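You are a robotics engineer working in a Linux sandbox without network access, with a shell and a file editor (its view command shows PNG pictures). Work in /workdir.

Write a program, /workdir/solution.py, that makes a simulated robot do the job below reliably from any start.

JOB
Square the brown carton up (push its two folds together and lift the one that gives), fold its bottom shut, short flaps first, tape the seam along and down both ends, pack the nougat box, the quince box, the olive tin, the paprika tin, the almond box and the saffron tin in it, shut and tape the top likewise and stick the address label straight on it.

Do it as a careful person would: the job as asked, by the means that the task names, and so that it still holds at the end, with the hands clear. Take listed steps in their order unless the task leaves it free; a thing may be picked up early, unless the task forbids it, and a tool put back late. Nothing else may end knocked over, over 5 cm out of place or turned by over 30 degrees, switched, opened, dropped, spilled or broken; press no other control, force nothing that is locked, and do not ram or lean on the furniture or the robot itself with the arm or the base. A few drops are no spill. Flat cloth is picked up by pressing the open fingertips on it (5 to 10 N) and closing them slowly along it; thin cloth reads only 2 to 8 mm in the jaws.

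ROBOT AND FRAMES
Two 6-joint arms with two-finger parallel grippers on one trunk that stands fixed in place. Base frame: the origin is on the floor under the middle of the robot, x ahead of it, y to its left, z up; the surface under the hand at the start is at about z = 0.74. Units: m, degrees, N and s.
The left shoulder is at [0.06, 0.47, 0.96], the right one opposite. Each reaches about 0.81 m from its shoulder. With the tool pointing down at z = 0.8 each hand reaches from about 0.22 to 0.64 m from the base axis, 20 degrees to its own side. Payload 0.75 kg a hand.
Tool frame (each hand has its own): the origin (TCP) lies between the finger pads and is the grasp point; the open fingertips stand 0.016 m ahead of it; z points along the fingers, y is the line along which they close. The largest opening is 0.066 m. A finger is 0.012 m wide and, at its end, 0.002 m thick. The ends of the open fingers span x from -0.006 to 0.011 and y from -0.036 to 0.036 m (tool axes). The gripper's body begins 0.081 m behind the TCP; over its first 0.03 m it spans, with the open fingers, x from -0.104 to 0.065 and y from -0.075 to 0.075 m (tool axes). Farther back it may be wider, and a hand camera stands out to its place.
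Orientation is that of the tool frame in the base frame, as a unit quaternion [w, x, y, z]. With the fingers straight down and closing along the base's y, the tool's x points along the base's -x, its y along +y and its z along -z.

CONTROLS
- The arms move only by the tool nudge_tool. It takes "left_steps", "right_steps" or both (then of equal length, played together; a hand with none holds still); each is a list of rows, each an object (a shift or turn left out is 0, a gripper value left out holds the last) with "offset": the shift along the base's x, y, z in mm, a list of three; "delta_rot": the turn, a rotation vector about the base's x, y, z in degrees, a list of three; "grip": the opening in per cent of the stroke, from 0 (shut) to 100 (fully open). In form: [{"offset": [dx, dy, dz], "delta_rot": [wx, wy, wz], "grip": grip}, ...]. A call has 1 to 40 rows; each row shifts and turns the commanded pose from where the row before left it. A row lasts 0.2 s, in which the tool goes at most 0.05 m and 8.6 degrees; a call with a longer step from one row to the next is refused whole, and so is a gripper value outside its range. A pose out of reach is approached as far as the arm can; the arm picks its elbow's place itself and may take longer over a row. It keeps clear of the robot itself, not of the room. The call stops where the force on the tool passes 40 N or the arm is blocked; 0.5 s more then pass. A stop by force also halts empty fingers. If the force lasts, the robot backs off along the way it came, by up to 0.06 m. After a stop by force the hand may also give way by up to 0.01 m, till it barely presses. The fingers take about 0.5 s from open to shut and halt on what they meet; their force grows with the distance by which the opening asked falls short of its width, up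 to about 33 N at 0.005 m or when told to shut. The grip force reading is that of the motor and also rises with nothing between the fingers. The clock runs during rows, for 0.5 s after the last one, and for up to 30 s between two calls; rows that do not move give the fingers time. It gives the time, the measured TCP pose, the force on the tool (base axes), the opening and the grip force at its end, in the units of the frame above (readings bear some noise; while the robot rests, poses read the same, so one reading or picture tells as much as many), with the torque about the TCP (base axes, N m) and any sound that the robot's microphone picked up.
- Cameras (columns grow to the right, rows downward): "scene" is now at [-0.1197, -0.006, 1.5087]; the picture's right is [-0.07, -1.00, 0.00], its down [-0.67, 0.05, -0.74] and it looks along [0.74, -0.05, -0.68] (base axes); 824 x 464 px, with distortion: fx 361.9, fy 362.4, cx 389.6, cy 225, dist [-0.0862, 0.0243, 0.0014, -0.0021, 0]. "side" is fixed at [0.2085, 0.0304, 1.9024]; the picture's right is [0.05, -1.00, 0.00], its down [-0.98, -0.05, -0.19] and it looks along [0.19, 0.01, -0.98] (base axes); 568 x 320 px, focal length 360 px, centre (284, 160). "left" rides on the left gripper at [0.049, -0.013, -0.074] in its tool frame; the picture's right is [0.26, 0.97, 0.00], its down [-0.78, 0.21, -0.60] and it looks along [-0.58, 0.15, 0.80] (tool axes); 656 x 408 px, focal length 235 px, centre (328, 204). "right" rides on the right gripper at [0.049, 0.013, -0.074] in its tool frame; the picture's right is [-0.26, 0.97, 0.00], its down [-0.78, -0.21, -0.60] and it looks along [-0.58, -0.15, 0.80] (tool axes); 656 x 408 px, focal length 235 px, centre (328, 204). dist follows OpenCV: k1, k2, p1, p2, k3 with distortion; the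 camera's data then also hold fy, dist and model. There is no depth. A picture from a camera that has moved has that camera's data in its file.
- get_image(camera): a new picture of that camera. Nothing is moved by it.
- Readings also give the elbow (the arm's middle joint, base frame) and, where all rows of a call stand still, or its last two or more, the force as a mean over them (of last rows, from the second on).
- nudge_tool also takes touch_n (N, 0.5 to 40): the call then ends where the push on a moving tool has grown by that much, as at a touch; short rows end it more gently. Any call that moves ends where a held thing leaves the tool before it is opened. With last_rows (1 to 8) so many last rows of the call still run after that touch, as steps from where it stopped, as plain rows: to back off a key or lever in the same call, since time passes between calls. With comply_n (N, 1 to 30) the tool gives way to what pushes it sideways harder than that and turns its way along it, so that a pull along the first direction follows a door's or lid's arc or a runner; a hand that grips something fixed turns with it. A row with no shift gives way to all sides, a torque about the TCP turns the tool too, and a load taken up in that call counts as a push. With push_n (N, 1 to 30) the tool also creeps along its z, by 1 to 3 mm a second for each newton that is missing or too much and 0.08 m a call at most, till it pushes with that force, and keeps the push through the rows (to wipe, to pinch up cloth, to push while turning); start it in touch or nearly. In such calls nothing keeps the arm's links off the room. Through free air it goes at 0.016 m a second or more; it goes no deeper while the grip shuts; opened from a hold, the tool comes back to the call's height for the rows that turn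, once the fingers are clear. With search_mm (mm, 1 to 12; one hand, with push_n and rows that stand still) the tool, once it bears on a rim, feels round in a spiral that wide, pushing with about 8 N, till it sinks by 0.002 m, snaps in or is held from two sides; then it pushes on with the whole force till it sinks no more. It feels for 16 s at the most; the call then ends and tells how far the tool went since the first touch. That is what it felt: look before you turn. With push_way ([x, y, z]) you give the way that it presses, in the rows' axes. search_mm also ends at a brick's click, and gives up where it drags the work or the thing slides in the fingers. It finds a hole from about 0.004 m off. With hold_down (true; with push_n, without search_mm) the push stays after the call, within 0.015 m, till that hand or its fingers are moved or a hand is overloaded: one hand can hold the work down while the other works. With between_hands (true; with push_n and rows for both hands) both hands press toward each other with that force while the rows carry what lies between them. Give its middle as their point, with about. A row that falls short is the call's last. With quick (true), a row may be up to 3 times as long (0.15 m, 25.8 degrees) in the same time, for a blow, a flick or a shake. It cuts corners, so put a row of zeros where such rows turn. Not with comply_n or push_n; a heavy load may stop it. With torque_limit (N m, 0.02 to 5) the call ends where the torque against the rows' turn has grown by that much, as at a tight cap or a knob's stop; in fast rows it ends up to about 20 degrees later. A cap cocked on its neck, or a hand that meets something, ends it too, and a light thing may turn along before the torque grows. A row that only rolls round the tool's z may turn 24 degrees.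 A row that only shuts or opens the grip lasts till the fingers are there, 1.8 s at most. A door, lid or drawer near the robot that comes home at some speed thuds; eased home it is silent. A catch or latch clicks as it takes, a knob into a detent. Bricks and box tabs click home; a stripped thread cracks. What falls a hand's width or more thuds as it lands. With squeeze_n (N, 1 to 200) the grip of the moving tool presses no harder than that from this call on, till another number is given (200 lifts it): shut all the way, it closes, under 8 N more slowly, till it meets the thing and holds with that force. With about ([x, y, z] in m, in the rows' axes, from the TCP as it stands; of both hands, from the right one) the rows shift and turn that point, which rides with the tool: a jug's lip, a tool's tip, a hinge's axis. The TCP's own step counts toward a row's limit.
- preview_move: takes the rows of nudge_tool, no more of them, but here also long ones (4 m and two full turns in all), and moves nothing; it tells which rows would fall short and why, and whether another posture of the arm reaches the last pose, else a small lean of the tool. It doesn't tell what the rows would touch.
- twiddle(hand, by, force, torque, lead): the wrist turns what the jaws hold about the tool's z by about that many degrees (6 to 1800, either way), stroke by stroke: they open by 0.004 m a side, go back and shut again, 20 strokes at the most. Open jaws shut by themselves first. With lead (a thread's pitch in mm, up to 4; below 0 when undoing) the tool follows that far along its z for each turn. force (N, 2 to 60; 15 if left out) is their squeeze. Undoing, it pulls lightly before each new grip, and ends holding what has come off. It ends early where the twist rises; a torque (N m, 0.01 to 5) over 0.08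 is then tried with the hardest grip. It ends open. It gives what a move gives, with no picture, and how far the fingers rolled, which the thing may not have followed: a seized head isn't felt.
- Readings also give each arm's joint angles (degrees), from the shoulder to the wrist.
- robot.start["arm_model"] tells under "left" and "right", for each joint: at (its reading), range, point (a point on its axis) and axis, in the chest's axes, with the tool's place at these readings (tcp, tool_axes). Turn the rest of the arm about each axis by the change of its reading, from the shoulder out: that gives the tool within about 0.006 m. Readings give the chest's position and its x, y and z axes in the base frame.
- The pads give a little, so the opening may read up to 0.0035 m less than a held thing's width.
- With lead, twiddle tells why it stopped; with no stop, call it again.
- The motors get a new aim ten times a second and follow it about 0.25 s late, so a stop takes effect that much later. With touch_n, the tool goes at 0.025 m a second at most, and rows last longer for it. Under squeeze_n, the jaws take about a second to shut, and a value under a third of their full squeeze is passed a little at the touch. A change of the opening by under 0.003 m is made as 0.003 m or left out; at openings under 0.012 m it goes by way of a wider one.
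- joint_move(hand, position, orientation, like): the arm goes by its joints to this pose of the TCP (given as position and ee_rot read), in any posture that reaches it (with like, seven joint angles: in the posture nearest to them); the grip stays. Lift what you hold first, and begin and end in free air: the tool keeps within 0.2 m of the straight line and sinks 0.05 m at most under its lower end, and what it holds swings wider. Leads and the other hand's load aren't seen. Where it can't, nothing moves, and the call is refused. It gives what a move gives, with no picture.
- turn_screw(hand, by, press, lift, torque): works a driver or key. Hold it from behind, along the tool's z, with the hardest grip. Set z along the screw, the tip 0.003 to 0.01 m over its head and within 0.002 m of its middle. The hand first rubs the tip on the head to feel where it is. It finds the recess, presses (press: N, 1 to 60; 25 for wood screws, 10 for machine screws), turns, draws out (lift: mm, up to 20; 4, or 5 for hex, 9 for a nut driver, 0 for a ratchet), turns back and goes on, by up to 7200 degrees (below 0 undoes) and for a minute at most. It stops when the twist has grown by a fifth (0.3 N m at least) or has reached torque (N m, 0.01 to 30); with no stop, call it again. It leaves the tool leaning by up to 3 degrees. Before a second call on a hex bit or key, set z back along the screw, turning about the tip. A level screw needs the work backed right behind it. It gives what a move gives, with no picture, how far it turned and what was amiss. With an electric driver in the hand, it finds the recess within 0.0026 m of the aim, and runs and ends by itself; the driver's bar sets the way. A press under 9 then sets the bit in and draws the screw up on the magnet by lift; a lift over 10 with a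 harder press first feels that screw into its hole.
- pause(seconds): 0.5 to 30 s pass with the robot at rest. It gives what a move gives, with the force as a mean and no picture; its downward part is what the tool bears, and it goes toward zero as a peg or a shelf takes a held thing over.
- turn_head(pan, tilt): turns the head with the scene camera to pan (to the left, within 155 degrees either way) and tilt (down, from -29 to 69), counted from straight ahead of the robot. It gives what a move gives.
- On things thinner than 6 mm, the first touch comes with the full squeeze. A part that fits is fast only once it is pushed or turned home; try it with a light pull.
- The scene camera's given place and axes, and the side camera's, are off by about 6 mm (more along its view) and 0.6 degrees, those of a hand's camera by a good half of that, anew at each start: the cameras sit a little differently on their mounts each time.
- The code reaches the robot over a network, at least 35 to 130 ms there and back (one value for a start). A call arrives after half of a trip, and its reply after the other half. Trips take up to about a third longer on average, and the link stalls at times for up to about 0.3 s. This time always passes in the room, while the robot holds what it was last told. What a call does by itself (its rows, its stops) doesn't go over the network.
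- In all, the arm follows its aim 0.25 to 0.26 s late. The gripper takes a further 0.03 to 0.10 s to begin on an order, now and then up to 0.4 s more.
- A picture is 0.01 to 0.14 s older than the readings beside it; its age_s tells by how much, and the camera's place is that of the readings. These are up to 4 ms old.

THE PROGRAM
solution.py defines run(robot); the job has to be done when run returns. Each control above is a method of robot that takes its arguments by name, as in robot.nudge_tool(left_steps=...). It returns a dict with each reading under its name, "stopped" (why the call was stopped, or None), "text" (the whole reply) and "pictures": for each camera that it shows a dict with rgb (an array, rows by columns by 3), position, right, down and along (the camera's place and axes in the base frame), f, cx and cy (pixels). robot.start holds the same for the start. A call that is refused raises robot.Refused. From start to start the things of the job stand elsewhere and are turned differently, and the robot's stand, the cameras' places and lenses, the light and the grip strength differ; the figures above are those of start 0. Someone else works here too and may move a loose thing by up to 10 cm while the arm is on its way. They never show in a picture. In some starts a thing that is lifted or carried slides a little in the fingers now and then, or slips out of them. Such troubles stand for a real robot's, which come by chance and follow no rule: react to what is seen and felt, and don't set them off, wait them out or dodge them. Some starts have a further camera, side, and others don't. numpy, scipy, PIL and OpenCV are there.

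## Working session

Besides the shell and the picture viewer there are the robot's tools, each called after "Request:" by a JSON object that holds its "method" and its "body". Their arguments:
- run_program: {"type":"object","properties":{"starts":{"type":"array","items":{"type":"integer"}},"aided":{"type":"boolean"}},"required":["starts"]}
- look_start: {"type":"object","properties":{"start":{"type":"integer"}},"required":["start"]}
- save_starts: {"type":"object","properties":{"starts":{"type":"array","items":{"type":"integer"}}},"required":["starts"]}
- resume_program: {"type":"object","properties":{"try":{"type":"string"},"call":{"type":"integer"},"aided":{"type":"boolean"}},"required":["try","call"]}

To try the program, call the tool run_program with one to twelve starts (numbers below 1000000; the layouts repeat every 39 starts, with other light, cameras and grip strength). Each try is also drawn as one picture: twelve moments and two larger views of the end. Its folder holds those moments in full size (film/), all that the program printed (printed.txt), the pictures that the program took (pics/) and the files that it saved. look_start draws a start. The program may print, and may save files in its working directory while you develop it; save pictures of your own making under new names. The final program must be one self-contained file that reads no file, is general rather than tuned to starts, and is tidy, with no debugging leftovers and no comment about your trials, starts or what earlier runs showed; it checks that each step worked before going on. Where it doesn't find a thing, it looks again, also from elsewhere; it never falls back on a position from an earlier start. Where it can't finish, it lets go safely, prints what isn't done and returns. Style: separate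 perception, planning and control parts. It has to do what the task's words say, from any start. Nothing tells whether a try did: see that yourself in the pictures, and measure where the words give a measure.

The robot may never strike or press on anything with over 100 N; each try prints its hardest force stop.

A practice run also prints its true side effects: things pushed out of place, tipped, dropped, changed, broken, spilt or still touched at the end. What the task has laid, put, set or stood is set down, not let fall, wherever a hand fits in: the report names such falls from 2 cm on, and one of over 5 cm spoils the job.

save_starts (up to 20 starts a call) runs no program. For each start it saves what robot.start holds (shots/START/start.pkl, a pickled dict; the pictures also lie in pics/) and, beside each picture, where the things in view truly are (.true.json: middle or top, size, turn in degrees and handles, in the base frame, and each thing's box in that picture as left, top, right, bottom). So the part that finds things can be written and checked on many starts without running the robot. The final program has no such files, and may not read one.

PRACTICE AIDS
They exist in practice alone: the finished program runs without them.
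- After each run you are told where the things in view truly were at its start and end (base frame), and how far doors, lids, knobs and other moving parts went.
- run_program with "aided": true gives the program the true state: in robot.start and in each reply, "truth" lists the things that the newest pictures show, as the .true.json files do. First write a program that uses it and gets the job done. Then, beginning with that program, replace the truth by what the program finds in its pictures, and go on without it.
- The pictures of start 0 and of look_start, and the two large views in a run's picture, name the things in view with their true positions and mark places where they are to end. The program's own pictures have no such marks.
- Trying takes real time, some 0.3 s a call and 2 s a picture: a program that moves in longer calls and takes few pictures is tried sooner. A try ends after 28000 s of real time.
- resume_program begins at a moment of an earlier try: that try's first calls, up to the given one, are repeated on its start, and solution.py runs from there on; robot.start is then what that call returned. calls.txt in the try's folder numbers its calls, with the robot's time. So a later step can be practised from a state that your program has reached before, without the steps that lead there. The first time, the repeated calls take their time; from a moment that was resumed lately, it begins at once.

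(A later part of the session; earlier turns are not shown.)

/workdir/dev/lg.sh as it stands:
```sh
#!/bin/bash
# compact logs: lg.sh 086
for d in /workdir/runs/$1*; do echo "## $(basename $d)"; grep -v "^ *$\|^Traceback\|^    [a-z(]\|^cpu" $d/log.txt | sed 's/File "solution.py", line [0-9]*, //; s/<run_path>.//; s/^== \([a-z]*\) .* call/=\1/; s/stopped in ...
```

```bash
cd /workdir && dev/lg.sh 090 150 | sed -n '151,330p'
```

```text
## 090_start84
=finding 0 t0 
flat ly [414, -78] y-122 c2.0  true ly [409, -79] y-123 c2.0  zero [-1.3 -0.1 -0.5  2.7  0.6 -4.6] [-0.2 -0.1 -0.3  0.9 -1.1  2.1]
  paprika tin 42 !!VISION [-5, 1, 0] 6 tilt 0
  almond box 42 !!VISION [-2, 1, 0] 7 tilt 0
  saffron tin 42 !!VISION [-5, 0, 0] 14 tilt 0
=squaring 46 t98 
  lying 75 ly [414, -75] y-102 c91.8  d [0, 2] 0.6 -1.1
=standing 75 t164 =folding 84 t188 =taping 123 t284 
  taped True lid 0.22 near 0.13 far 0.30
=turning 187 t389 
  !190 t401 send  left hand out of reach, approached as far as the arm can  [1.3, -1.3, 1.6] [-0.2, 0.5, -1.7]
  !191 t402 send  left hand out of reach, approached as far as the arm can  [-0.6, 0.3, 1.2] [-0.3, -0.4, -0.7]
  !192 t403 send  left hand out of reach, approached as far as the arm can  [0.6, 0.0, 1.5] [0.4, -0.3, -0.6]
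  in turn_over
                           {"left": 0.066, "right": 0}, {"left": (True,)})
  in line_up
  in approach
  in go_to
Failure: the left arm is held up on its way

## 090_start85
=finding 0 t0 
flat ly [463, -23] y-87 c2.0  true ly [460, -25] y-87 c2.0  zero [ 2.   0.1 -0.1 -5.8 -1.1  0.4] [-0.6 -0.1 -0.1  2.2 -0.7 -2.3]
  quince box 42 !!VISION [1, 1, 0] 15 tilt 0
  olive tin 42 !!VISION [11, 3, 0] 30 tilt 0
  paprika tin 42 !!VISION [3, 0, 0] 29 tilt 0
  almond box 42 !!VISION [8, 1, 0] 30 tilt 0
  saffron tin 42 !!VISION [3, 1, 0] -30 tilt 0
=squaring 46 t98 
  lying 75 ly [425, 0] y-91 c90.3  !!VISION ly [424, 4] y-91 c86.1 
=standing 75 t162 
  line_up 77 ly [425, 0] y-91 c90.3  !!VISION ly [424, 4] y-91 c86.0 
=folding 84 t184 
  line_up 126 on [352, -59] y32 c87.2 [84, -1, 86, 0] !!VISION on [347, -60] y32 c89.1 [83, -1, 91, 0]
  <lambda> 132 on [350, -56] y32 c89.6 [90, 44, 90, 90] !!VISION on [340, -53] y27 c89.0 [90, 43, 90, 90]
  <lambda> 136 on [351, -58] y32 c89.5 [90, 44, 90, 90] !!VISION on [340, -54] y27 c89.1 [90, 45, 90, 89]
  in shut_bottom
  in shut_long_flaps
  in span_long_flaps
                           {"left": 0.066}, but=("right",))
  in line_up
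Failure: the thing does not stay in its place

## 090_start86
=finding 0 t0 
flat ly [449, 25] y-9 c1.8  true ly [446, 28] y-9 c2.0  zero [ 0.8 -0.1 -0.2 -0.8 -1.6 -0.1] [ 0.1 -0.2  0.4 -1.5 -0.6 -2. ]
  olive tin 42 !!VISION [6, 0, 0] 18 tilt 0
  paprika tin 42 !!VISION [2, -1, 0] 16 tilt 0
  almond box 42 !!VISION [7, -2, 0] 24 tilt 0
  saffron tin 42 !!VISION [3, 0, 0] 24 tilt 0
=squaring 46 t101 
  lay_ready 60 ly [434, 1] y-73 c2.0  d [0, 0] -0.4 -0.3
  lying 89 ? ly [419, -15] y-78 c90.3 
=standing 89 t182 =folding 98 t204 
  <lambda> 131 on [358, -60] y33 c88.0 [90, 44, 90, 90] !!VISION on [354, -59] y29 c90.2 [90, 38, 90, 89]
=taping 137 t297 
  taped True lid 0.28 near 0.18 far 0.20
=turning 211 t404 =packing 229 t456 =folding 339 t640 
  fold_short_flaps 354 ? up [367, -28] y33 c92.7 [84, -69, 83, -77]
  raise_long_flaps 365 up [383, -47] y37 c91.9 [84, -10, 83, 9] !!VISION up [365, -27] y37 c91.8 [84, 33, 81, -11]
  in shut_long_flaps
  in shift_to_station
  in line_up
  in approach
Failure: the left hand has no room to work

## 090_start87
=finding 0 t0 
flat ly [435, 12] y-93 c2.1  true ly [434, 15] y-92 c2.0  zero [ 0.1 -0.4  0.6  0.8 -1.6 -0.3] [-1.6 -0.1 -0.2  2.8  2.7 -1.8]
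  olive tin 41 !!VISION [6, 1, 0] 8 tilt 0
  paprika tin 41 !!VISION [7, 0, 0] 14 tilt 0
  almond box 41 !!VISION [6, 1, 0] 7 tilt 0
  saffron tin 41 !!VISION [9, 2, 0] -54 tilt 0
  address label 41 !!VISION [21, -21, 1] 73 tilt 0
=squaring 45 t99 
  lying 67 ly [433, 15] y-92 c88.6  d [-1, 0] -0.6 -0.7
=standing 67 t152 =folding 76 t173 
  <lambda> 111 on [355, -61] y34 c89.0 [90, 45, 90, 90] !!VISION on [344, -57] y28 c89.0 [90, 43, 90, 90]
=taping 119 t271 
  taped True lid 0.24 near 0.09 far 0.42
=turning 184 t375 
  !193 t398 send  left hand out of reach, approached as far as the arm can  [0.0, -0.2, 0.4] [-4.4, -1.6, 1.3]
  !194 t399 send  left hand out of reach, approached as far as the arm can  [-0.9, 0.5, 1.5] [3.0, 0.8, -1.2]
  !196 t415 send  29 (left hand): the force on the tool passed its limit at 40  [-0.3, 1.0, 2.7] [-0.2, 0.0, 0.8]
=packing 202 t427 
  saffron tin 302 !!VISION [2, 11, 0] -6 tilt 0
  !308 t613 send  5 (left hand): the held thing left the tool; the commanded p  [2.8, 0.0, -0.7] [0.7, -0.2, 0.1]
  saffron tin 312 !!VISION [12, 6, -5] -29 tilt 90
=folding 333 t654 
  raise_long_flaps 359 ? up [356, -21] y28 c91.6 [82, 7, 82, 7]
  shift_to_station 368 ? up [352, -12] y31 c91.8 [82, 7, 81, 7]
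  shift_to_station 377 ? up [351, -13] y32 c92.0 [81, 7, 81, 7]
  line_up 379 up [357, -14] y33 c90.8 [86, 7, 84, 7] !!VISION up [352, -13] y32 c92.0 [81, 7, 81, 7]
  shift_to_station 386 ? up [350, -11] y32 c91.9 [81, 7, 81, 7]
  shift_to_station 395 ? up [351, -12] y33 c91.9 [81, 7, 80, 7]
  line_up 398 up [356, -12] y34 c90.8 [86, 8, 84, 7] !!VISION up [351, -12] y33 c91.8 [81, 7, 80, 7]
=taping 413 t836 
  tape 472 ? up [355, -12] y33 c90.7 [90, 89, 90, 89]
  taped True lid 0.23 near 0.06 far 0.36
=sticking 476 t939 
  address label 478 !!VISION [-7, 1, 1] -1 tilt 0
== end call 513 t1010 
## 090_start88
=finding 0 t0 
flat ly [470, -58] y-95 c2.1  true ly [470, -63] y-95 c2.0  zero [ 0.2  0.3 -0.6 -1.9  2.5 -3.7] [ 0.5 -0.  -0.3  0.2 -0.7  1.6]
  paprika tin 42 !!VISION [-3, 1, 0] 7 tilt 0
  saffron tin 42 !!VISION [-1, 1, 0] 19 tilt 0
=squaring 46 t101 
  lay_ready 53 ly [374, -40] y-92 c2.0  d [0, -1] 0.1 0.4
  lying 82 ly [363, -37] y-91 c91.8  !!VISION ly [362, -32] y-90 c85.9 
=standing 82 t174 
  line_up 84 ly [363, -37] y-91 c91.8  !!VISION ly [362, -32] y-90 c85.9 
  !85 t183 send  right hand out of reach, approached as far as the arm can  [0.0, 0.1, -0.6] [-1.3, -3.5, 5.6]
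  stand_up 91 on [526, -39] y-93 c83.0 [0, 0, 0, 0] d [0, 0] -0.4 1.5
=folding 91 t194 
  fold_short_flaps 105 ? on [519, -46] y-80 c83.7 [17, 1, 13, 2]
  line_up 108 on [511, -36] y-60 c65.4 [1, -1, 1, 0] !!VISION on [519, -46] y-79 c83.4 [18, 1, 13, 2]
  fold_short_flaps 119 ? on [553, -56] y-7 c83.5 [52, 3, 5, 5]
  line_up 122 on [479, -45] y-5 c65.1 [1, 0, 1, 0] !!VISION on [529, -40] y3 c83.4 [52, 3, 5, 6]
  in shut_bottom
  in fold_short_flaps
                           self.see_carton, both(opening))
  in line_up
  in approach
Failure: the left hand has no room to work

## 090_start89
=finding 0 t0 
flat ly [451, 8] y-80 c1.6  true ly [452, 10] y-80 c2.0  zero [-1.4 -0.1  0.   3.5  0.7 -0.8] [ 0.1 -0.   0.3 -0.7 -0.  -0.7]
  olive tin 42 !!VISION [9, 2, 0] 32 tilt 0
  paprika tin 42 !!VISION [2, 1, 0] -16 tilt 0
  almond box 42 !!VISION [9, 0, 0] -31 tilt 0
  saffron tin 42 !!VISION [3, 1, 0] -23 tilt 0
=squaring 46 t98 
  lying 73 ly [368, 6] y-89 c89.9  d [-2, 0] -0.0 -0.8
=standing 73 t163 
  stand_up 82 on [393, 10] y-97 c81.5 [0, 0, 0, 0] !!VISION on [388, 10] y-99 c84.9 [0, 0, 0, 1]
=folding 82 t184 
  fold_short_flaps 97 on [379, 9] y-36 c81.5 [80, 0, 1, 3] !!VISION on [399, -7] y-28 c82.4 [2, 3, 0, 9]
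  line_up 100 on [383, 8] y-28 c64.8 [1, 0, 1, 0] !!VISION on [373, 22] y-29 c81.7 [2, 3, 0, 9]
  line_up 106 on [383, 8] y-28 c64.8 [1, 0, 1, 0] !!VISION on [353, 19] y-28 c81.4 [2, 1, 1, 9]
  line_up 112 on [383, 8] y-28 c64.8 [1, 0, 1, 0] !!VISION on [344, 23] y-28 c80.5 [2, 0, 1, 9]
  fold_short_flaps 123 on [389, 13] y-34 c86.8 [80, -2, 1, 0] !!VISION on [373, 15] y-40 c79.0 [68, -1, 3, 7]
  line_up 126 on [389, 13] y-34 c86.8 [59, -2, 1, 0] d [-3, 1] 0.3 -3.4
  fold_short_flaps 141 on [422, -12] y-36 c86.8 [80, 0, 1, 0] !!VISION on [422, -12] y-36 c86.7 [-21, 1, 1, 4]
  in run
  in shut_bottom
  in fold_short_flaps
Failure: the short flaps do not stay folded
```

```bash
cd /workdir && cat src/c_things.py
```

```text
# ======================================================================================
# Perception: the things of the job
# ======================================================================================

LYING, ON_FLAPS, UPRIGHT = "lying", "on its flaps", "upright"
LENGTH, WIDTH, HEIGHT, CARD, FLAP = 0.21, 0.14, 0.096, 0.004, 0.071
FAR, LEFT, NEAR, RIGHT = range(4)


def brown(view):
    return view.tint(32, 8, 0.24, 0.62)


def card(view):
    """Once the carton stands open, the faces that look up may be bleached by the light."""
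    return view.tint(34, 9, 0.16, 0.64)


class Carton:
    """The carton as a tube: x along its long walls, z toward the end that is being worked on.

    corner is the angle between the walls; flaps tells how far those of that end are folded in.
    """

    def __init__(self, x, y, yaw, corner, stance, flaps=(0, 0, 0, 0)):
        self.numbers, self.stance, self.flaps = vec(x, y, yaw, corner), stance, np.array(flaps, float)
        self.yaw, self.corner, self.u = yaw, corner, heading(yaw)
        self.w = cross(Z, self.u)
        if stance == LYING:
            self.pose = Pose(vec(x, y, TABLE + CARD + WIDTH / 2 * sind(corner)), frame(-self.w, x=self.u))
        else:
            self.pose = Pose(vec(x, y, TABLE + HEIGHT / 2 + (FLAP if stance == ON_FLAPS else CARD / 2)), rot_z(yaw))
        self.middle = self.pose.p
        self.top = self.middle + Z * (HEIGHT + CARD) / 2

    def moved(self, numbers):
        return Carton(*numbers, *self.numbers[len(numbers):], self.stance, self.flaps)

    def with_flaps(self, angles):
        return Carton(*self.numbers, self.stance, [angles.get(side, old) for side, old in enumerate(self.flaps)])

    def facing(self, yaw):
        """The same standing carton, with its x the way that is nearer to yaw."""
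        halves = round((yaw - self.yaw) / 180)
        return Carton(*self.numbers + (0, 0, 180 * halves, 0), self.stance, np.roll(self.flaps, 2 * halves))

    def wall(self, side):
        """The middle of a wall, with its y outward."""
        slant = heading(self.corner)
        centre, along = (slant * WIDTH / 2, X) if side % 2 else (X * LENGTH / 2, -slant)
        sign = 1 if side < 2 else -1
        out = cross(Z, along)
        return self.pose @ Pose(sign * (centre + out * CARD / 2), np.column_stack([sign * along, sign * out, Z]))

    def hinge(self, side, end=1):
        """The middle of a flap's crease, with its y outward and its z along the unfolded flap."""
        return self.wall(side) @ Pose(Z * end * (HEIGHT / 2 - (0 if side % 2 else CARD)), np.diag([end, 1.0, end]))

    def flap(self, side, angle, end=1):
        pose = self.hinge(side, end) @ Pose(np.zeros(3), rot_x(angle)) @ Pose(Z * (FLAP + 0.001) / 2, np.eye(3))
        return Box(pose, ((LENGTH if side % 2 else WIDTH) / 2 - 0.0025, CARD / 2, (FLAP - 0.001) / 2))

    def parts(self):
        """The four flaps of the working end, the walls, and the other flaps."""
        return ([self.flap(side, self.flaps[side]) for side in range(4)]
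                + [Box(self.wall(side), ((LENGTH if side % 2 else WIDTH) / 2, CARD / 2, HEIGHT / 2)) for side in range(4)]
                + ([self.flap(side, 90, -1) for side in (LEFT, RIGHT)] if self.stance == UPRIGHT else
                   [self.flap(side, 0, -1) for side in range(4)]))

    def model(self, numbers):
        return self.moved(numbers).parts()


def find_flat_carton(view):
    """The flat carton anywhere before the robot, and how sure that is."""
    flat = Carton(0.42, 0.05, 0, 2, LYING)
    rough, _ = match(view, brown(view), flat.model, flat.middle, 0.25, range(-180, 0, 6), 0.006)
    place, backing = fit(flat.model, rough, (0.02, 0.02, 6), [view], brown, (8, 5, 3))
    return flat.moved(place), backing


def by_its_creases(flat, views):
    """The flat carton turned so that its x points to the fold that gives, as the slots of its upper side tell."""
    def darkness(carton, view):
        uv = view.project(carton.pose @ np.array([(-0.035 + dx, 0.004, z) for dx in (-0.012, -0.002, 0, 0.002, 0.012)
                                                  for z in (-0.1, -0.085, -0.07, 0.07, 0.085, 0.1)])).reshape(5, -1, 2)
        shade = sample(view.rgb.mean(2), uv)
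        return ((np.minimum(shade[0], shade[4]) - shade[1:4].min(0)) * sample(view.clear, uv).min(0)).sum()

    return max((flat, flat.moved(flat.numbers + (0, 0, 180, 0))), key=lambda c: sum(darkness(c, view) for view in views))


def evidence(carton, view, tint):
    """How much of this carton's edges the view shows, less what it lacks; edges that coincide count once."""
    outline = Outline(carton.parts(), view).search(2, tint)
    _, cell, crowd = np.unique(np.int32(outline.uv // 3), axis=0, return_inverse=True, return_counts=True)
    return ((np.minimum(outline.strength, 0.6) * np.exp(-outline.offset ** 2 / 2.5) - 0.12) / crowd[cell.ravel()]).sum()


def wrong_shade(carton, view, side):
    """How much brighter or darker a flap shows than its slope allows: the light comes from above."""
    parts, eye = carton.parts(), view.pose.p
    flap = parts[side]
    face = flap.pose.R[:, 1] * np.sign((eye - flap.pose.p) @ flap.pose.R[:, 1])
    points = flap.pose @ (flap.half * [(x, 0, z) for x in np.linspace(-0.8, 0.8, 7) for z in (-0.5, 0, 0.5)]) + face * 0.003
    uv = view.project(points)[None]
    seen = ~np.any([part.blocks(eye, points) for part in parts], axis=0) & (sample(view.clear, uv)[0] > 0.99)
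    shade = np.median(sample(view.value, uv)[0, seen]) if seen.sum() > 3 else np.nan
    return np.nan_to_num(np.clip(abs(shade - 0.33 - 0.45 * max(face[2], 0)) - 0.08, 0, 0.2))


def find_carton(expected, view, radius, flaps=None):
    """The carton within radius of where it is expected, and how sure that is.

    flaps: for each side whose flap may have moved, the least and the greatest angle.
    """
    colour = brown if expected.corner < 15 else card
    tint, flaps, turn = colour(view), flaps or {}, min(90, 15 + 400 * radius)
    place, _ = match(view, tint, expected.model, expected.middle, radius, expected.yaw + np.arange(-turn, turn + 1, 4), 0.004)
    x, _ = fit(expected.model, np.r_[place, expected.corner], (0.008, 0.008, 4, 1.5), [view], colour, (6, 4, 3))
    carton = expected.moved(x)
    spread = np.r_[0.004, 0.004, 2, 1.5, [5 if side in flaps else 2 for side in range(4)]]
    for _ in range(2 if flaps else 1):
        for side, (least, most) in flaps.items():
            carton = max((carton.with_flaps({side: a}) for a in np.arange(most, least - 1, -4)),
                         key=lambda c: evidence(c, view, tint) - 50 * wrong_shade(c, view, side)
                         - min(0.1 * abs(c.flaps[side] - expected.flaps[side]), 3))
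        x, backing = fit(lambda x: Carton(*x[:4], expected.stance, x[4:]).parts(), np.r_[carton.numbers, carton.flaps],
                         spread, [view], colour, (3, 2, 2), prior=np.r_[carton.numbers[:3], expected.corner, carton.flaps])
        carton = Carton(*x[:4], expected.stance, x[4:])
    return carton, backing


def find_lying_carton(expected, view):
    """The carton on its side, however far it stands open."""
    def score(corner):
        guess = Carton(*expected.numbers[:3], corner, LYING)
        place, likeness = match(view, brown(view), guess.model, guess.middle, 0.1, guess.yaw + np.arange(-24, 25, 6), 0.005)
        return likeness, guess.moved(place)

    guesses = sorted(map(score, (2, 20, 40, 55, 70, 85, 100)), key=lambda item: -item[0])
    return max((find_carton(guess, view, 0.01) for _, guess in guesses[:3]), key=lambda item: item[1])


GOODS = {  # size, and hue, its tolerance and least saturation
    "nougat box": ((0.100, 0.042, 0.024), None),
    "quince box": ((0.066, 0.046, 0.034), (29, 8, 0.54)),
    "olive tin": ((0.066, 0.044, 0.030), (92, 20, 0.25)),
    "paprika tin": ((0.050, 0.036, 0.040), (3, 10, 0.45)),
    "almond box": ((0.060, 0.040, 0.036), (-145, 15, 0.35)),
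    "saffron tin": ((0.042, 0.034, 0.024), (50, 7, 0.55)),
}
BOARD = vec(0.2, 0.3, 0.01)


def lying_box(size, foot):
    """The model of a box that stands level; a fourth number, if any, raises it."""
    return lambda x: [Box(Pose(vec(x[0], x[1], foot + size[2] / 2 + sum(x[3:])), rot_z(x[2])), np.array(size) / 2)]


def pale_wood(view):
    return view.tint(41, 7, 0.12, 0.31)


def lettered_cream(view):
    """Pale, with dark lettering near."""
    stroke = disc(max(2, 0.007 * view.focal[0] / (view.pose.p[2] - TABLE)))
    paper = cv2.morphologyEx(view.rgb, cv2.MORPH_CLOSE, stroke)
    light = paper.max(2)
    pale = ramp((light - paper.min(2)) / (light + 0.03), 0.19, 0.11) * ramp(light, 0.6, 0.8)
    ink = ramp((paper - view.rgb).mean(2) / (light + 0.03), 0.08, 0.2) * cv2.erode(pale, disc(1))
    return np.float32(pale * ramp(cv2.blur(cv2.dilate(ink, stroke), (2 * len(stroke) - 1,) * 2), 0.05, 0.4))


def goods_tint(name, view):
    colour = GOODS[name][1]
    return colour and view.tint(*colour)


def yaw_of(pose):
    return atan2d(pose.R[1, 0], pose.R[0, 0])


def find_goods(name, view, middle, radius, foot, size=None):
    """One of the goods as a box, and how sure that is."""
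    size, tint = size or GOODS[name][0], goods_tint(name, view)
    model = lying_box(size, foot)
    sought = lying_box((*size[:2], 0), foot + size[2]) if tint is None else model
    likeness, place = lettered_cream(view) if tint is None else tint, middle
    for span in (radius, 0.02):
        place, score = match(view, likeness, sought, vec(*place[:2], foot + size[2]), span, range(0, 180, 6), 0.002)
    place, backing = fit(model, place, (0.005, 0.005, 6), [view], lambda view: tint, (4, 3, 2))
    return model(place)[0], min(2 * score, 0.3 + backing)


def box_close_up(box, view, screens=()):
    """A box that is roughly known, by its edges alone: from near, glare takes its colours."""
    model = lying_box(2 * box.half, box.pose.p[2] - box.half[2])
    place, score = match_edges(view, model, vec(*box.pose.p[:2], yaw_of(box.pose)), 0.03, 48, screens)
    place, _ = fit(model, place, (0.003, 0.003, 4), [view], None, (3, 2), screens=screens)
    return model(place)[0], score


def find_board(view):
    model = lying_box(BOARD, TABLE)
    wares = np.max([goods_tint(name, view) for name in GOODS if GOODS[name][1]], axis=0)
    likeness = np.maximum(pale_wood(view), 0.8 * wares)
    place, score = match(view, likeness, model, vec(0.48, 0.38, TABLE), 0.25, range(0, 180, 5), 0.005)
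    place, _ = fit(model, place, (0.01, 0.01, 5), [view], pale_wood, (5, 3))
    return model(place), 2 * score


ROLLER = 0.012
GUN_HEIGHT = TABLE + 0.029
GUN_CENTRE = vec(-0.141, 0.049, 0)
GUN_BALLS = np.array([(0, 0, 0, 0.027), (-0.041, 0.015, 0, 0.034), (-0.105, 0.058, 0, 0.06), (-0.161, 0.032, 0, 0.035)]
                     + [(x, 0.032, 0, 0.019) for x in (-0.21, -0.245, -0.28)])


def gun_parts(pose):
    """The hub, handle and roll of the tape gun: its origin is in the roller, x to the nose, y to the roll."""
    def at(*place):
        return pose @ Pose(vec(*place), np.eye(3))

    return [Cylinder(at(-0.105, 0.058, 0), 0.038, 0.0255), Box(at(-0.229, 0.032, 0), (0.0645, 0.009, 0.0155)),
            Cylinder(at(-0.105, 0.058, 0), 0.054, 0.025)]


def whole_gun(pose):
    return gun_parts(pose) + [Box(pose @ Pose(vec(-0.086, 0.009, 0), np.eye(3)), (0.098, 0.025, 0.029))]


def lying_gun(x):
    """The gun's pose on the table, from the place of its middle."""
    return Pose(vec(x[0], x[1], GUN_HEIGHT), rot_z(x[2])) @ Pose(-GUN_CENTRE, np.eye(3))


def gun_green(view):
    return view.tint(145, 25, 0.17)


def gun_colours(view):
    return np.maximum(gun_green(view), view.tint(30, 9, 0.46))


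def find_gun(view, middle, radius):
    def greens(x):
        hub, handle, _ = gun_parts(lying_gun(x))
        return [Cylinder(hub.pose + Z * hub.half[2], hub.half[0], 0), handle]

    place = middle
    for span, yaws in ((radius, range(-180, 180, 8)), (0.02, None)):
        place, score = match(view, gun_green(view), greens, vec(*place[:2], GUN_HEIGHT + 0.02), span,
                             yaws or place[2] + np.arange(-8, 9, 2))
    return gun_close_up(lying_gun(place), view)[0], 1.5 * score


def gun_close_up(gun, view):
    """The lying gun whose place is known to a centimetre or two."""
    reach = 0.022 * view.focal[0] / norm(view.pose.p - gun.p)
    place, _ = fit(lambda x: gun_parts(lying_gun(x)), vec(*(gun @ GUN_CENTRE)[:2], yaw_of(gun)), (0.008, 0.008, 4), [view],
                   gun_colours, np.geomspace(reach, 2, 5).round().astype(int))
    return lying_gun(place), support(gun_parts(lying_gun(place)), [view])


GUN_PLATE = [(-0.182, 0.0125), (0.002, -0.008), (0.004, 0.005), (-0.071, 0.07), (-0.182, 0.07)]


def held_gun_parts(pose):
    """From aside, the side plate, the roller and the tape that leads to it show too."""
    return gun_parts(pose) + [Sheet(pose - pose.R[:, 2] * 0.028, GUN_PLATE), Cylinder(pose, ROLLER, 0.025),
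                              Box(pose @ Pose(vec(-0.034, 0.037, 0), rot_z(-63.6)), (0.05, 0, 0.025))]


def find_held_gun(gun, held_at, view, screens):
    """The gun, which may have slid and twisted about this point of its handle, and how sure that is."""
    def slid(x):
        return gun @ Pose(held_at + x[:3], from_rotvec(x[3:])) @ Pose(-held_at, np.eye(3))

    def model(x):
        return held_gun_parts(slid(x))

    gauge, outline = edge_gauge(view, 1.0), Outline(model(np.zeros(6)), view, screens=screens)
    if len(outline.uv) < 30:
        return gun, 0
    small = [(slide, 0, rise, -lever * skew, twist, lever) for slide in np.arange(-0.008, 0.013, 0.004) for rise in (-0.003, 0, 0.003)
             for twist in np.arange(-9, 9.1, 1.5) for lever in np.arange(-6, 6.1, 1.5) for skew in (0, 1)]
    large = [(slide, 0, rise, 0, twist, lever) for slide in np.arange(-0.008, 0.029, 0.006) for rise in np.arange(-0.039, 0.01, 0.004)
             for twist in np.arange(-25, 25.1, 2) for lever in (-2, 1)]
    slips, points = np.array(small + large), gun.inverse() @ outline.points - held_at
    turns = Rotation.from_rotvec(slips[:, 3:], degrees=True).as_matrix()
    places = gun @ (points @ turns.transpose(0, 2, 1) + held_at + slips[:, None, :3])
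    scores, handle = gauge(outline, places), outline.rim & (outline.index == 1)
    if handle.sum() > 3:
        green, uv, out = gun_green(view), view.project(places[:, handle]), outline.normal[handle] * 2
        scores = scores + 0.3 * (sample(green, uv - out) - sample(green, uv + out)).mean(1)
    best = (scores - np.minimum(0.02 * ((slips / (0.004, 1, 0.003, 6, 4, 3)) ** 2).sum(1), 0.15)).argmax()
    x, _ = fit(model, slips[best], (0.003, 0.001, 0.002, 1.5, 2, 2), [view], None, (2, 2), screens=screens)
    return slid(x), scores[best]


def tape_contrast(view, middle, along, across):
    """How much the colour of a patch on the seam differs from that of the card on both its sides."""
    grid = np.stack(np.meshgrid(np.linspace(-0.004, 0.004, 4), np.linspace(-0.007, 0.007, 7)), -1) @ np.array([along, across])
    shades = [np.log(np.median(sample(view.rgb, view.project(middle + across * aside + grid)), (0, 1)) + 0.02)
              for aside in (-0.046, -0.009, 0.009, 0.046)]
    step = (shades[1] + shades[2] - shades[0] - shades[3]) / 2
    return norm(step - step.mean())


def tape_on_lid(carton, view):
    """Glare may hide a part of it."""
    return np.median([tape_contrast(view, carton.top + carton.u * along, carton.u, carton.w) for along in np.linspace(-0.09, 0.09, 7)])


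def tape_on_end(carton, view, side):
    wall = carton.wall(side)
    return min(tape_contrast(view, wall @ vec(0, CARD / 2, HEIGHT / 2 - depth), Z, wall.R[:, 0]) for depth in (0.018, 0.03))


LABEL = vec(0.09, 0.06, 0)
LABEL_HEIGHT = TABLE + 0.0755
FEEDER = vec(0.1086, 0.118, 0.074)


def feeder_parts(x):
    """The label and the feeder under it, from the label's middle and the way into the feeder; a fourth number raises them."""
    label = Pose(vec(x[0], x[1], LABEL_HEIGHT + sum(x[3:])), rot_z(x[2]))
    return [Box(label, LABEL / 2), Box(label @ Pose(vec(0.0425, 0, -0.0385), np.eye(3)), FEEDER / 2)]


def slate(view):
    bluish = np.maximum(ramp(view.saturation, 0.25, 0.15), ramp(np.abs(wrap(view.hue + 140)), 45, 30))
    return np.float32(ramp(view.value, 0.74, 0.6) * bluish)


def find_feeder(views, middle, radius):
    view, place = views[0], middle
    for span in (radius, 0.02):
        place, score = match(view, slate(view), feeder_parts, vec(*place[:2], LABEL_HEIGHT), span, range(-84, 85, 6), unlike=1)
    body = feeder_parts(place)[1].pose.p
    guesses = [vec(*(body - 0.0425 * heading(yaw))[:2], yaw) for yaw in place[2] + vec(0, 90, -90) if abs(yaw) < 100]
    place, _ = max((match_edges(view, feeder_parts, guess, 0.024, 12) for guess in guesses), key=lambda item: item[1])
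    place, backing = fit(feeder_parts, place, (0.004, 0.004, 4), views, None, (4, 3, 2))
    return feeder_parts(place), min(2 * score, 0.3 + backing)


def feeder_close_up(label, view):
    """The feeder whose place is nearly known, also in height, and how sure that is."""
    guess = vec(*label.pose.p[:2], yaw_of(label.pose), label.pose.p[2] - LABEL_HEIGHT)
    place, backing = fit(feeder_parts, guess, (0.004, 0.004, 2, 0.004), [view], None, (8, 5, 3, 2))
    return feeder_parts(place), backing


def is_white(view, middle):
    """Whether the label shows round this point."""
    uv = view.project(middle + np.stack(np.meshgrid(*[np.linspace(-0.012, 0.012, 7)] * 2, [0]), -1)[:, :, 0])
    return np.mean((sample(view.value, uv) > 0.72) & (sample(view.saturation, uv) < 0.16)) > 0.5


def leaflet_parts(x):
    """The leaflet on its stand, from the middle of its foot."""
    foot = Pose(vec(x[0], x[1], TABLE), rot_z(x[2]) @ rot_y(33))
    return [Box(foot @ Pose(Z * 0.158, np.eye(3)), (0.003, 0.21, 0.158))]


def find_leaflet(view):
    """By its rows of drawings on white."""
    stroke = disc(0.036 * view.focal[0])
    paper = cv2.morphologyEx(view.rgb.min(2), cv2.MORPH_CLOSE, stroke)
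    drawn = ramp(paper - view.rgb.min(2), 0.15, 0.3)
    likeness = np.float32(ramp(paper, 0.6, 0.75) * ramp(cv2.morphologyEx(drawn, cv2.MORPH_CLOSE, stroke), 0.2, 0.6))
    place = vec(0.66, 0.05)
    for radius in (0.25, 0.08, 0.03):
        place, score = match(view, likeness, leaflet_parts, vec(*place[:2], TABLE), radius, range(-30, 31, 6), 0.008)
    place, _ = fit(leaflet_parts, place, (0.02, 0.02, 5), [view], None, (8, 5, 3))
    return leaflet_parts(place), 2 * score
```

```bash
cd /workdir && cat src/b_vision.py
```

```text
# ======================================================================================
# Perception: pictures, and fitting boxes and cylinders to what they show
# ======================================================================================

TABLE = 0.74


def ramp(value, zero, one):
    return np.clip((value - zero) / (one - zero), 0, 1)


def sample(image, uv):
    """The picture's values at places given as rows by columns by 2; zero outside it."""
    uv = np.clip(uv, -99, 9999).astype(np.float32)
    return cv2.remap(image, uv[..., 0], uv[..., 1], cv2.INTER_LINEAR)


def disc(radius):
    return cv2.getStructuringElement(cv2.MORPH_ELLIPSE, (2 * int(radius) + 1,) * 2)


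class View:
    """A picture, balanced on the white table, and the place of its camera."""

    def __init__(self, name, picture):
        self.name, self.picture = name, picture
        self.told = Pose(picture["position"], frame(picture["along"], x=np.array(picture["right"], float)))
        self.pose = self.told
        self.joints = None
        self.focal = vec(picture["f"], picture.get("fy", picture["f"]))
        self.centre = vec(picture["cx"], picture["cy"]) - 0.5
        self.distortion = np.array(picture.get("dist", np.zeros(5)), float)
        self.rgb = picture["rgb"].astype(np.float32)
        self.clear = np.ones(self.rgb.shape[:2], np.float32)
        self.rgb /= self.white()
        r, g, b = cv2.split(cv2.GaussianBlur(self.rgb, (0, 0), 0.7))
        self.value = np.maximum(np.maximum(r, g), b)
        self.saturation = (self.value - np.minimum(np.minimum(r, g), b)) / (self.value + 0.03)
        self.hue = atan2d((g - b) * 0.866, r - (g + b) / 2)

    def white(self):
        table = np.stack(np.meshgrid(np.linspace(0.3, 0.6, 30), np.linspace(-0.6, 0.6, 90), [TABLE]), -1)[:, :, 0]
        for pixels in (sample(self.rgb, self.project(table)).reshape(-1, 3), self.rgb[::4, ::4].reshape(-1, 3)):
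            pixels = pixels[pixels.min(1) > np.maximum(0.8 * pixels.max(1), 110)]
            if len(pixels) > 100:
                bluish = pixels[:, 2] / pixels[:, 0]
                pixels = pixels[bluish >= np.percentile(bluish, 30)]
                return np.median(pixels[pixels.min(1) >= np.median(pixels.min(1))], 0)
        return np.float32(215)

    def project(self, points, pose=None):
        local = (pose or self.pose).inverse() @ points
        flat = local[..., :2] / np.maximum(local[..., 2:], 1e-3)
        if self.distortion.any():
            k1, k2, p1, p2, _ = self.distortion
            square = np.minimum((flat ** 2).sum(-1, keepdims=True), 4)
            skew = 2 * (flat @ (p2, p1))[..., None]
            flat = flat * (1 + k1 * square + k2 * square ** 2 + skew) + square * (p2, p1)
        return flat * self.focal + self.centre

    def hide(self, balls):
        """Marks where the robot, given as balls (x, y, z, radius), is in the picture."""
        height, width = self.clear.shape
        uv = np.stack(np.meshgrid(np.arange(1.5, width, 4), np.arange(1.5, height, 4)), -1)
        flat = cv2.undistortPoints(((uv - self.centre) / self.focal).reshape(-1, 1, 2), np.eye(3), self.distortion)
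        rays = np.c_[flat[:, 0], np.ones(len(flat))]
        rays /= np.linalg.norm(rays, axis=1, keepdims=True)
        middles = self.pose.inverse() @ balls[:, :3]
        grazing = (middles ** 2).sum(1) - balls[:, 3] ** 2
        hit = (rays @ middles[grazing > 0].T > np.sqrt(grazing[grazing > 0])).any(1)
        self.clear = cv2.resize(np.float32(~hit).reshape(uv.shape[:2]), (width, height))

    def tint(self, hue, width, least, most=2.0):
        """How well each pixel has this hue, and a saturation between least and most."""
        return np.float32(ramp(np.abs(wrap(self.hue - hue)), width + 5, width - 1)
                          * ramp(self.saturation, least - 0.05, least + 0.05)
                          * ramp(self.saturation, most + 0.05, most - 0.05))

    def on_plane(self, image, middle, radius, cell):
        """The picture as seen from above on the level plane through middle: x along rows, y down."""
        steps = np.arange(-round(radius / cell), round(radius / cell) + 1) * cell
        uv = self.project(np.stack(np.meshgrid(steps, steps, [0]), -1)[:, :, 0] + middle)
        return sample(image, uv) * sample(self.clear, uv)


class Box:
    """A box with these half sizes."""
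    CORNERS = np.array(list(itertools.product((-1, 1), repeat=3)), float)
    EDGES = [(np.eye(3)[a], np.eye(3)[(a + 1) % 3] * i, np.eye(3)[(a + 2) % 3] * j)
             for a in range(3) for i in (-1, 1) for j in (-1, 1)]

    def __init__(self, pose, half):
        self.pose, self.half = pose, np.array(half, float)

    def corners(self):
        return self.pose @ (self.CORNERS * self.half)

    def edges(self, eye, step):
        """In its own axes, for an eye there: points on the edges in sight, their direction, and the way out."""
        found = [np.zeros((0, 9))]
        for along, one, other in self.EDGES:
            facing = sum(eye @ side > abs(self.half @ side) for side in (one, other))
            count = int(2 * (self.half @ along) / step)
            if count and (facing == 1 or facing == 2 and self.half.min() > 0.004):
                middle = (one + other) * self.half
                out = unit(cross(along, middle - eye) if facing == 1 else one + other)
                points = middle + np.outer((np.arange(count) + 0.5) / count * 2 - 1, along * self.half)
                found.append(np.c_[points, np.tile(np.r_[along, out * np.sign(out @ middle)], (count, 1))])
        return np.split(np.concatenate(found), 3, axis=1)

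    def blocks(self, eye, points, beyond=False):
        """Which rays from the eye meet it before their point (or, with beyond, anywhere)."""
        start, way = (eye - self.pose.p) @ self.pose.R, (points - eye) @ self.pose.R + 1e-12
        near, far = (-self.half - start) / way, (self.half - start) / way
        enters, leaves = np.minimum(near, far).max(1), np.maximum(near, far).min(1)
        return (enters < leaves) & (leaves > 0) & (beyond | (enters < 1))

    def distance(self, points):
        outside = np.abs(self.pose.inverse() @ points) - self.half
        return np.linalg.norm(np.maximum(outside, 0), axis=-1) + np.minimum(outside.max(-1), 0)


class Cylinder(Box):
    """A cylinder about its z."""
    CORNERS = np.array([(cosd(a), sind(a), z) for a in range(0, 360, 20) for z in (-1, 1)])

    def __init__(self, pose, radius, half_height):
        super().__init__(pose, (radius, radius, half_height))

    def edges(self, eye, step):
        radius, _, height = self.half
        angles = np.linspace(0, 360, max(8, int(2 * np.pi * radius / step)), endpoint=False)
        out = np.c_[cosd(angles), sind(angles), 0 * angles]
        found = []
        for end in (-1, 1):
            rim, along = out * radius + Z * end * height, np.cross(Z, out)
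            way = np.cross(along, rim - eye)
            way *= np.sign((way * rim).sum(1, keepdims=True)) / np.linalg.norm(way, axis=1, keepdims=True)
            found.append(np.c_[rim, along, way][(end * eye[2] > height) | (out @ eye > radius)])
            grazing = np.degrees(np.arccos(radius / max(norm(eye[:2]), radius)))
            side = heading(atan2d(eye[1], eye[0]) + end * grazing)
            found += [np.r_[side * radius + Z * z, Z, side][None] for z in np.arange(step - height, height, step)]
        return np.split(np.concatenate(found), 3, axis=1)

    def blocks(self, eye, points, beyond=False):
        start, way = (eye - self.pose.p) @ self.pose.R, (points - eye) @ self.pose.R + 1e-12
        square = (way[:, :2] ** 2).sum(1)
        nearest = -(way[:, :2] @ start[:2]) / square
        chord = np.sqrt(np.maximum(nearest ** 2 - (start[:2] @ start[:2] - self.half[0] ** 2) / square, 0))
        low, high = np.sort([(-self.half[2] - start[2]) / way[:, 2], (self.half[2] - start[2]) / way[:, 2]], axis=0)
        enters, leaves = np.maximum(low, nearest - chord), np.minimum(high, nearest + chord)
        return (enters < leaves) & (leaves > 0) & (beyond | (enters < 1))

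    def distance(self, points):
        local = self.pose.inverse() @ points
        outside = np.stack([np.linalg.norm(local[..., :2], axis=-1), np.abs(local[..., 2])], -1) - self.half[1:]
        return np.linalg.norm(np.maximum(outside, 0), axis=-1) + np.minimum(outside.max(-1), 0)


class Sheet:
    """A flat convex polygon, given anticlockwise in its own x and y."""

    def __init__(self, pose, polygon):
        self.pose, self.starts = pose, np.c_[polygon, np.zeros(len(polygon))]
        self.sides = np.roll(self.starts, -1, 0) - self.starts

    def edges(self, eye, step):
        found = []
        for start, side in zip(self.starts, self.sides):
            out = unit(cross(side, start - eye))
            found += [np.r_[start + unit(side) * length, unit(side), out * np.sign(out @ cross(side, Z))]
                      for length in np.arange(step / 2, norm(side), step)]
        return np.split(np.array(found), 3, axis=1)

    def blocks(self, eye, points, beyond=False):
        start, way = (eye - self.pose.p) @ self.pose.R, (points - eye) @ self.pose.R + 1e-12
        part = -start[2] / way[:, 2]
        inside = np.cross(self.sides, (start + way * part[:, None])[:, None] - self.starts)[..., 2].min(1) > 0
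        return inside & (beyond | (part < 1))


class Edge:
    """A straight piece of an outline, with the way out of the thing."""

    def __init__(self, start, end, out):
        self.pose, self.length = Pose(start, frame(end - start, x=out)), norm(end - start)

    def edges(self, eye, step):
        out = unit(cross(Z, eye))
        along = np.linspace(0.1, 0.9, 12)[:, None] * Z * self.length
        return along, 0 * along + Z, 0 * along + out * np.sign(out[0])

    def blocks(self, eye, points, beyond=False):
        return np.zeros(len(points), bool)


class Outline:
    """Points on the edges of some parts that a view should show, and the edges found near them."""

    def __init__(self, parts, view, only=None, screens=()):
        eye, rows = view.pose.p, []
        for i in range(len(parts)) if only is None else only:
            pose = parts[i].pose
            local, along, out = parts[i].edges(pose.inverse() @ eye, max(4 * norm(pose.p - eye) / view.focal[0], 0.003))
            rows.append(np.c_[np.full(len(local), i), local, pose @ local, along @ pose.R.T, out @ pose.R.T])
        index, local, points, along, out = np.split(np.concatenate(rows), [1, 4, 7, 10], axis=1)
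        uv = view.project(points)
        tangent = view.project(points + along * 1e-4) - uv
        normal = tangent[:, ::-1] * (1, -1) / (np.linalg.norm(tangent, axis=1, keepdims=True) + 1e-12)
        normal *= np.sign(((view.project(points + out * 1e-4) - uv) * normal).sum(1, keepdims=True))
        keep = (points - eye) @ view.pose.R[:, 2] > 0.02
        if len(uv):
            keep &= sample(view.clear, uv[None])[0] > 0.99
        keep &= ~np.any([part.blocks(eye, points + out * 0.0012) for part in [*parts, *screens]], axis=0)
        self.view, self.index, self.local = view, index[keep, 0].astype(int), local[keep]
        self.points, self.uv, self.normal = points[keep], uv[keep], normal[keep]
        self.rim = ~np.any([part.blocks(eye, (points + out * 0.003)[keep], True) for part in parts], axis=0)
        self.offset, self.strength = np.zeros((2, keep.sum()))

    def search(self, reach, tint=None):
        """Seeks within reach pixels across each edge: on the rim for the end of the tint, else for any step."""
        if not len(self.uv):
            return self
        steps = np.arange(-reach - 3, reach + 4)
        across = self.uv[:, None] + self.normal[:, None] * steps[:, None]
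        lines = [across + self.normal[:, None, ::-1] * (side, -side) for side in (-1.3, 0, 1.3)]
        colour = sum(sample(self.view.rgb, line) for line in lines) / 3

        def step_in(values):
            return (values[:, 4:-2] + values[:, 5:-1] - values[:, 2:-4] - values[:, 1:-5]) / 2

        change = step_in(colour)
        strength = np.linalg.norm(change, axis=2) / (colour[:, 3:-3].mean(2) + 0.25) * 2.5
        if tint is not None:
            fading = -step_in(sum(sample(tint, line) for line in lines) / 3)
            strength = np.where(self.rim[:, None], fading * (1 + 0.2 * np.tanh(strength)), strength * (reach <= 4))
            change = change - 0.85 * change.mean(2, keepdims=True) * self.rim[:, None, None]
        strength = strength * (sample(self.view.clear, across)[:, 3:-3] > 0.99)
        best = (strength * (1 - 0.35 * np.abs(steps[3:-3]) / (reach + 1))).argmax(1)
        rows = np.arange(len(best))
        window = colour[rows[:, None], best[:, None] + np.arange(7)]
        slope = np.maximum(np.einsum("nsc,nc->ns", np.diff(window, axis=1), change[rows, best]), 0) ** 2 + 1e-12
        self.offset = best - reach + slope @ np.arange(-2.5, 3) / slope.sum(1)
        self.strength = np.minimum(strength[rows, best], 1)
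        return self

    def misses(self, parts, pose=None):
        """How many pixels each point, as these parts have it, lies off the edge found for it."""
        axes, places = np.array([part.pose.R for part in parts]), np.array([part.pose.p for part in parts])
        points = places[self.index] + np.einsum("nij,nj->ni", axes[self.index], self.local)
        return ((self.view.project(points, pose) - self.uv) * self.normal).sum(1) - self.offset


def fit(model, guess, spread, views, tint=None, reaches=(10, 6, 3, 2), cameras=None, screens=(), prior=None):
    """Adjusts the numbers of a model till its edges lie on those in the views.

    model turns the numbers into parts, cameras (if given) into the views' poses; spread tells how
    far each may be off. Returns them and the share of the rim that was found where it should be.
    """
    x, spread = np.array(guess, float), np.array(spread, float)
    prior = x.copy() if prior is None else prior
    tints = [tint and tint(view) for view in views]

    def misses(x):
        parts, poses = model(x), cameras(x) if cameras else [None] * len(views)
        return np.concatenate([outline.misses(parts, pose) for outline, pose in zip(outlines, poses)])

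    for reach in reaches:
        for view, pose in zip(views, cameras(x) if cameras else ()):
            view.pose = pose
        outlines = [Outline(model(x), view, screens=screens).search(reach, t) for view, t in zip(views, tints)]
        trust = ramp(np.concatenate([outline.strength for outline in outlines]), 0.15, 0.5)
        left = misses(x)
        slopes = np.array([(misses(x + d * 1e-3) - left) / 1e-3 for d in np.diag(spread)]).T
        move = np.zeros(len(x))
        for scale in np.linspace(max(reach / 2, 0.7), max(reach / 6, 0.7), 6):
            weighted = slopes.T * trust / (1 + ((left + slopes @ move) / scale) ** 2) / (4 + scale ** 2)
            move = -np.linalg.solve(weighted @ slopes + np.eye(len(x)), weighted @ left + (x - prior) / spread)
        x = x + move * spread
    for view, pose in zip(views, cameras(x) if cameras else ()):
        view.pose = pose
    return x, support(model(x), views, tint, screens)


def support(parts, views, tint=None, screens=()):
    """The share of the parts' rim that the views show where it should be."""
    outlines = [Outline(parts, view, screens=screens).search(3, tint and tint(view)) for view in views]
    found = sum((o.rim & (o.strength > 0.25) & (np.abs(o.offset) < 1.5)).sum() for o in outlines)
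    return found / max(sum(o.rim.sum() for o in outlines), 20)


def match(view, likeness, model, middle, radius, yaws, cell=0.003, unlike=0):
    """Seeks a thing within radius of middle, by its likeness in each pixel.

    model turns (x, y, yaw) into parts, of which the first so many are unlike the thing.
    Returns the best (x, y, yaw) and its score, 1 at best.
    """
    eye, shadows = view.pose.p, []
    for yaw in yaws:
        rays = [part.corners() - eye for part in model(vec(*middle[:2], yaw))]
        shadows.append([(eye + r * (middle[2] - eye[2]) / np.minimum(r[:, 2:], -0.02) - middle)[:, :2] for r in rays])
    border = 0.012
    half = int(np.ceil((max(np.abs(s).max() for shadow in shadows for s in shadow) + border) / cell)) + 1
    seen = view.on_plane(2 * likeness - 1, middle, (round(radius / cell) + half) * cell, cell)
    best = (-9.0, None)
    for yaw, shadow in zip(yaws, shadows):
        inside = np.zeros((2 * half + 1,) * 2, np.float32)
        for i, points in reversed(list(enumerate(shadow))):
            cv2.fillConvexPoly(inside, cv2.convexHull(np.int32((points / cell + half) * 16)), int(i >= unlike), shift=4)
        ring = cv2.dilate(inside, disc(border / cell)) - inside
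        scores = cv2.matchTemplate(seen, 0.6 * inside / inside.sum() - 0.4 * ring / ring.sum(), cv2.TM_CCORR)
        _, score, _, place = cv2.minMaxLoc(scores)
        if score > best[0]:
            best = (score, vec(*(middle[:2] + (np.array(place) - len(scores) // 2) * cell), yaw))
    return best[1], best[0]


def edge_gauge(view, blur):
    """A function that tells how well an outline lies on edges of the picture, for each set of places of its points."""
    soft = np.log(cv2.GaussianBlur(view.rgb, (0, 0), blur) + 0.15)
    slopes = [cv2.Sobel(soft, -1, 1 - k, k) * view.clear[..., None] * blur / 8 for k in (0, 1)]

    def gauge(outline, places):
        uv = view.project(places)
        across, along = (np.linalg.norm(sum(sample(slopes[k], uv) * way[:, k:k + 1] for k in (0, 1)), axis=2)
                         for way in (outline.normal, outline.normal[:, ::-1] * (1, -1)))
        return np.clip((across - along) / 0.1, -0.3, 1).mean(1)
    return gauge


def match_edges(view, model, guess, radius, turn, screens=(), cell=0.002):
    """The (x, y, yaw) near the guess at which the model's edges lie best on edges of the picture."""
    gauge = edge_gauge(view, max(0.6 * cell * view.focal[0] / norm(view.pose.p - model(guess)[0].pose.p), 0.8))
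    steps = np.arange(-radius, radius + 1e-6, cell)
    shifts = np.array([(x, y, 0) for x in steps for y in steps])
    best = (-1.0, guess)
    for yaw in guess[2] + np.arange(-turn, turn + 1, 4):
        outline = Outline(model(vec(*guess[:2], yaw)), view, screens=screens)
        if len(outline.uv) > 10:
            scores = gauge(outline, outline.points + shifts[:, None])
            if scores.max() > best[0]:
                best = (scores.max(), vec(*(guess[:2] + shifts[scores.argmax(), :2]), yaw))
    return best[1], best[0]
```

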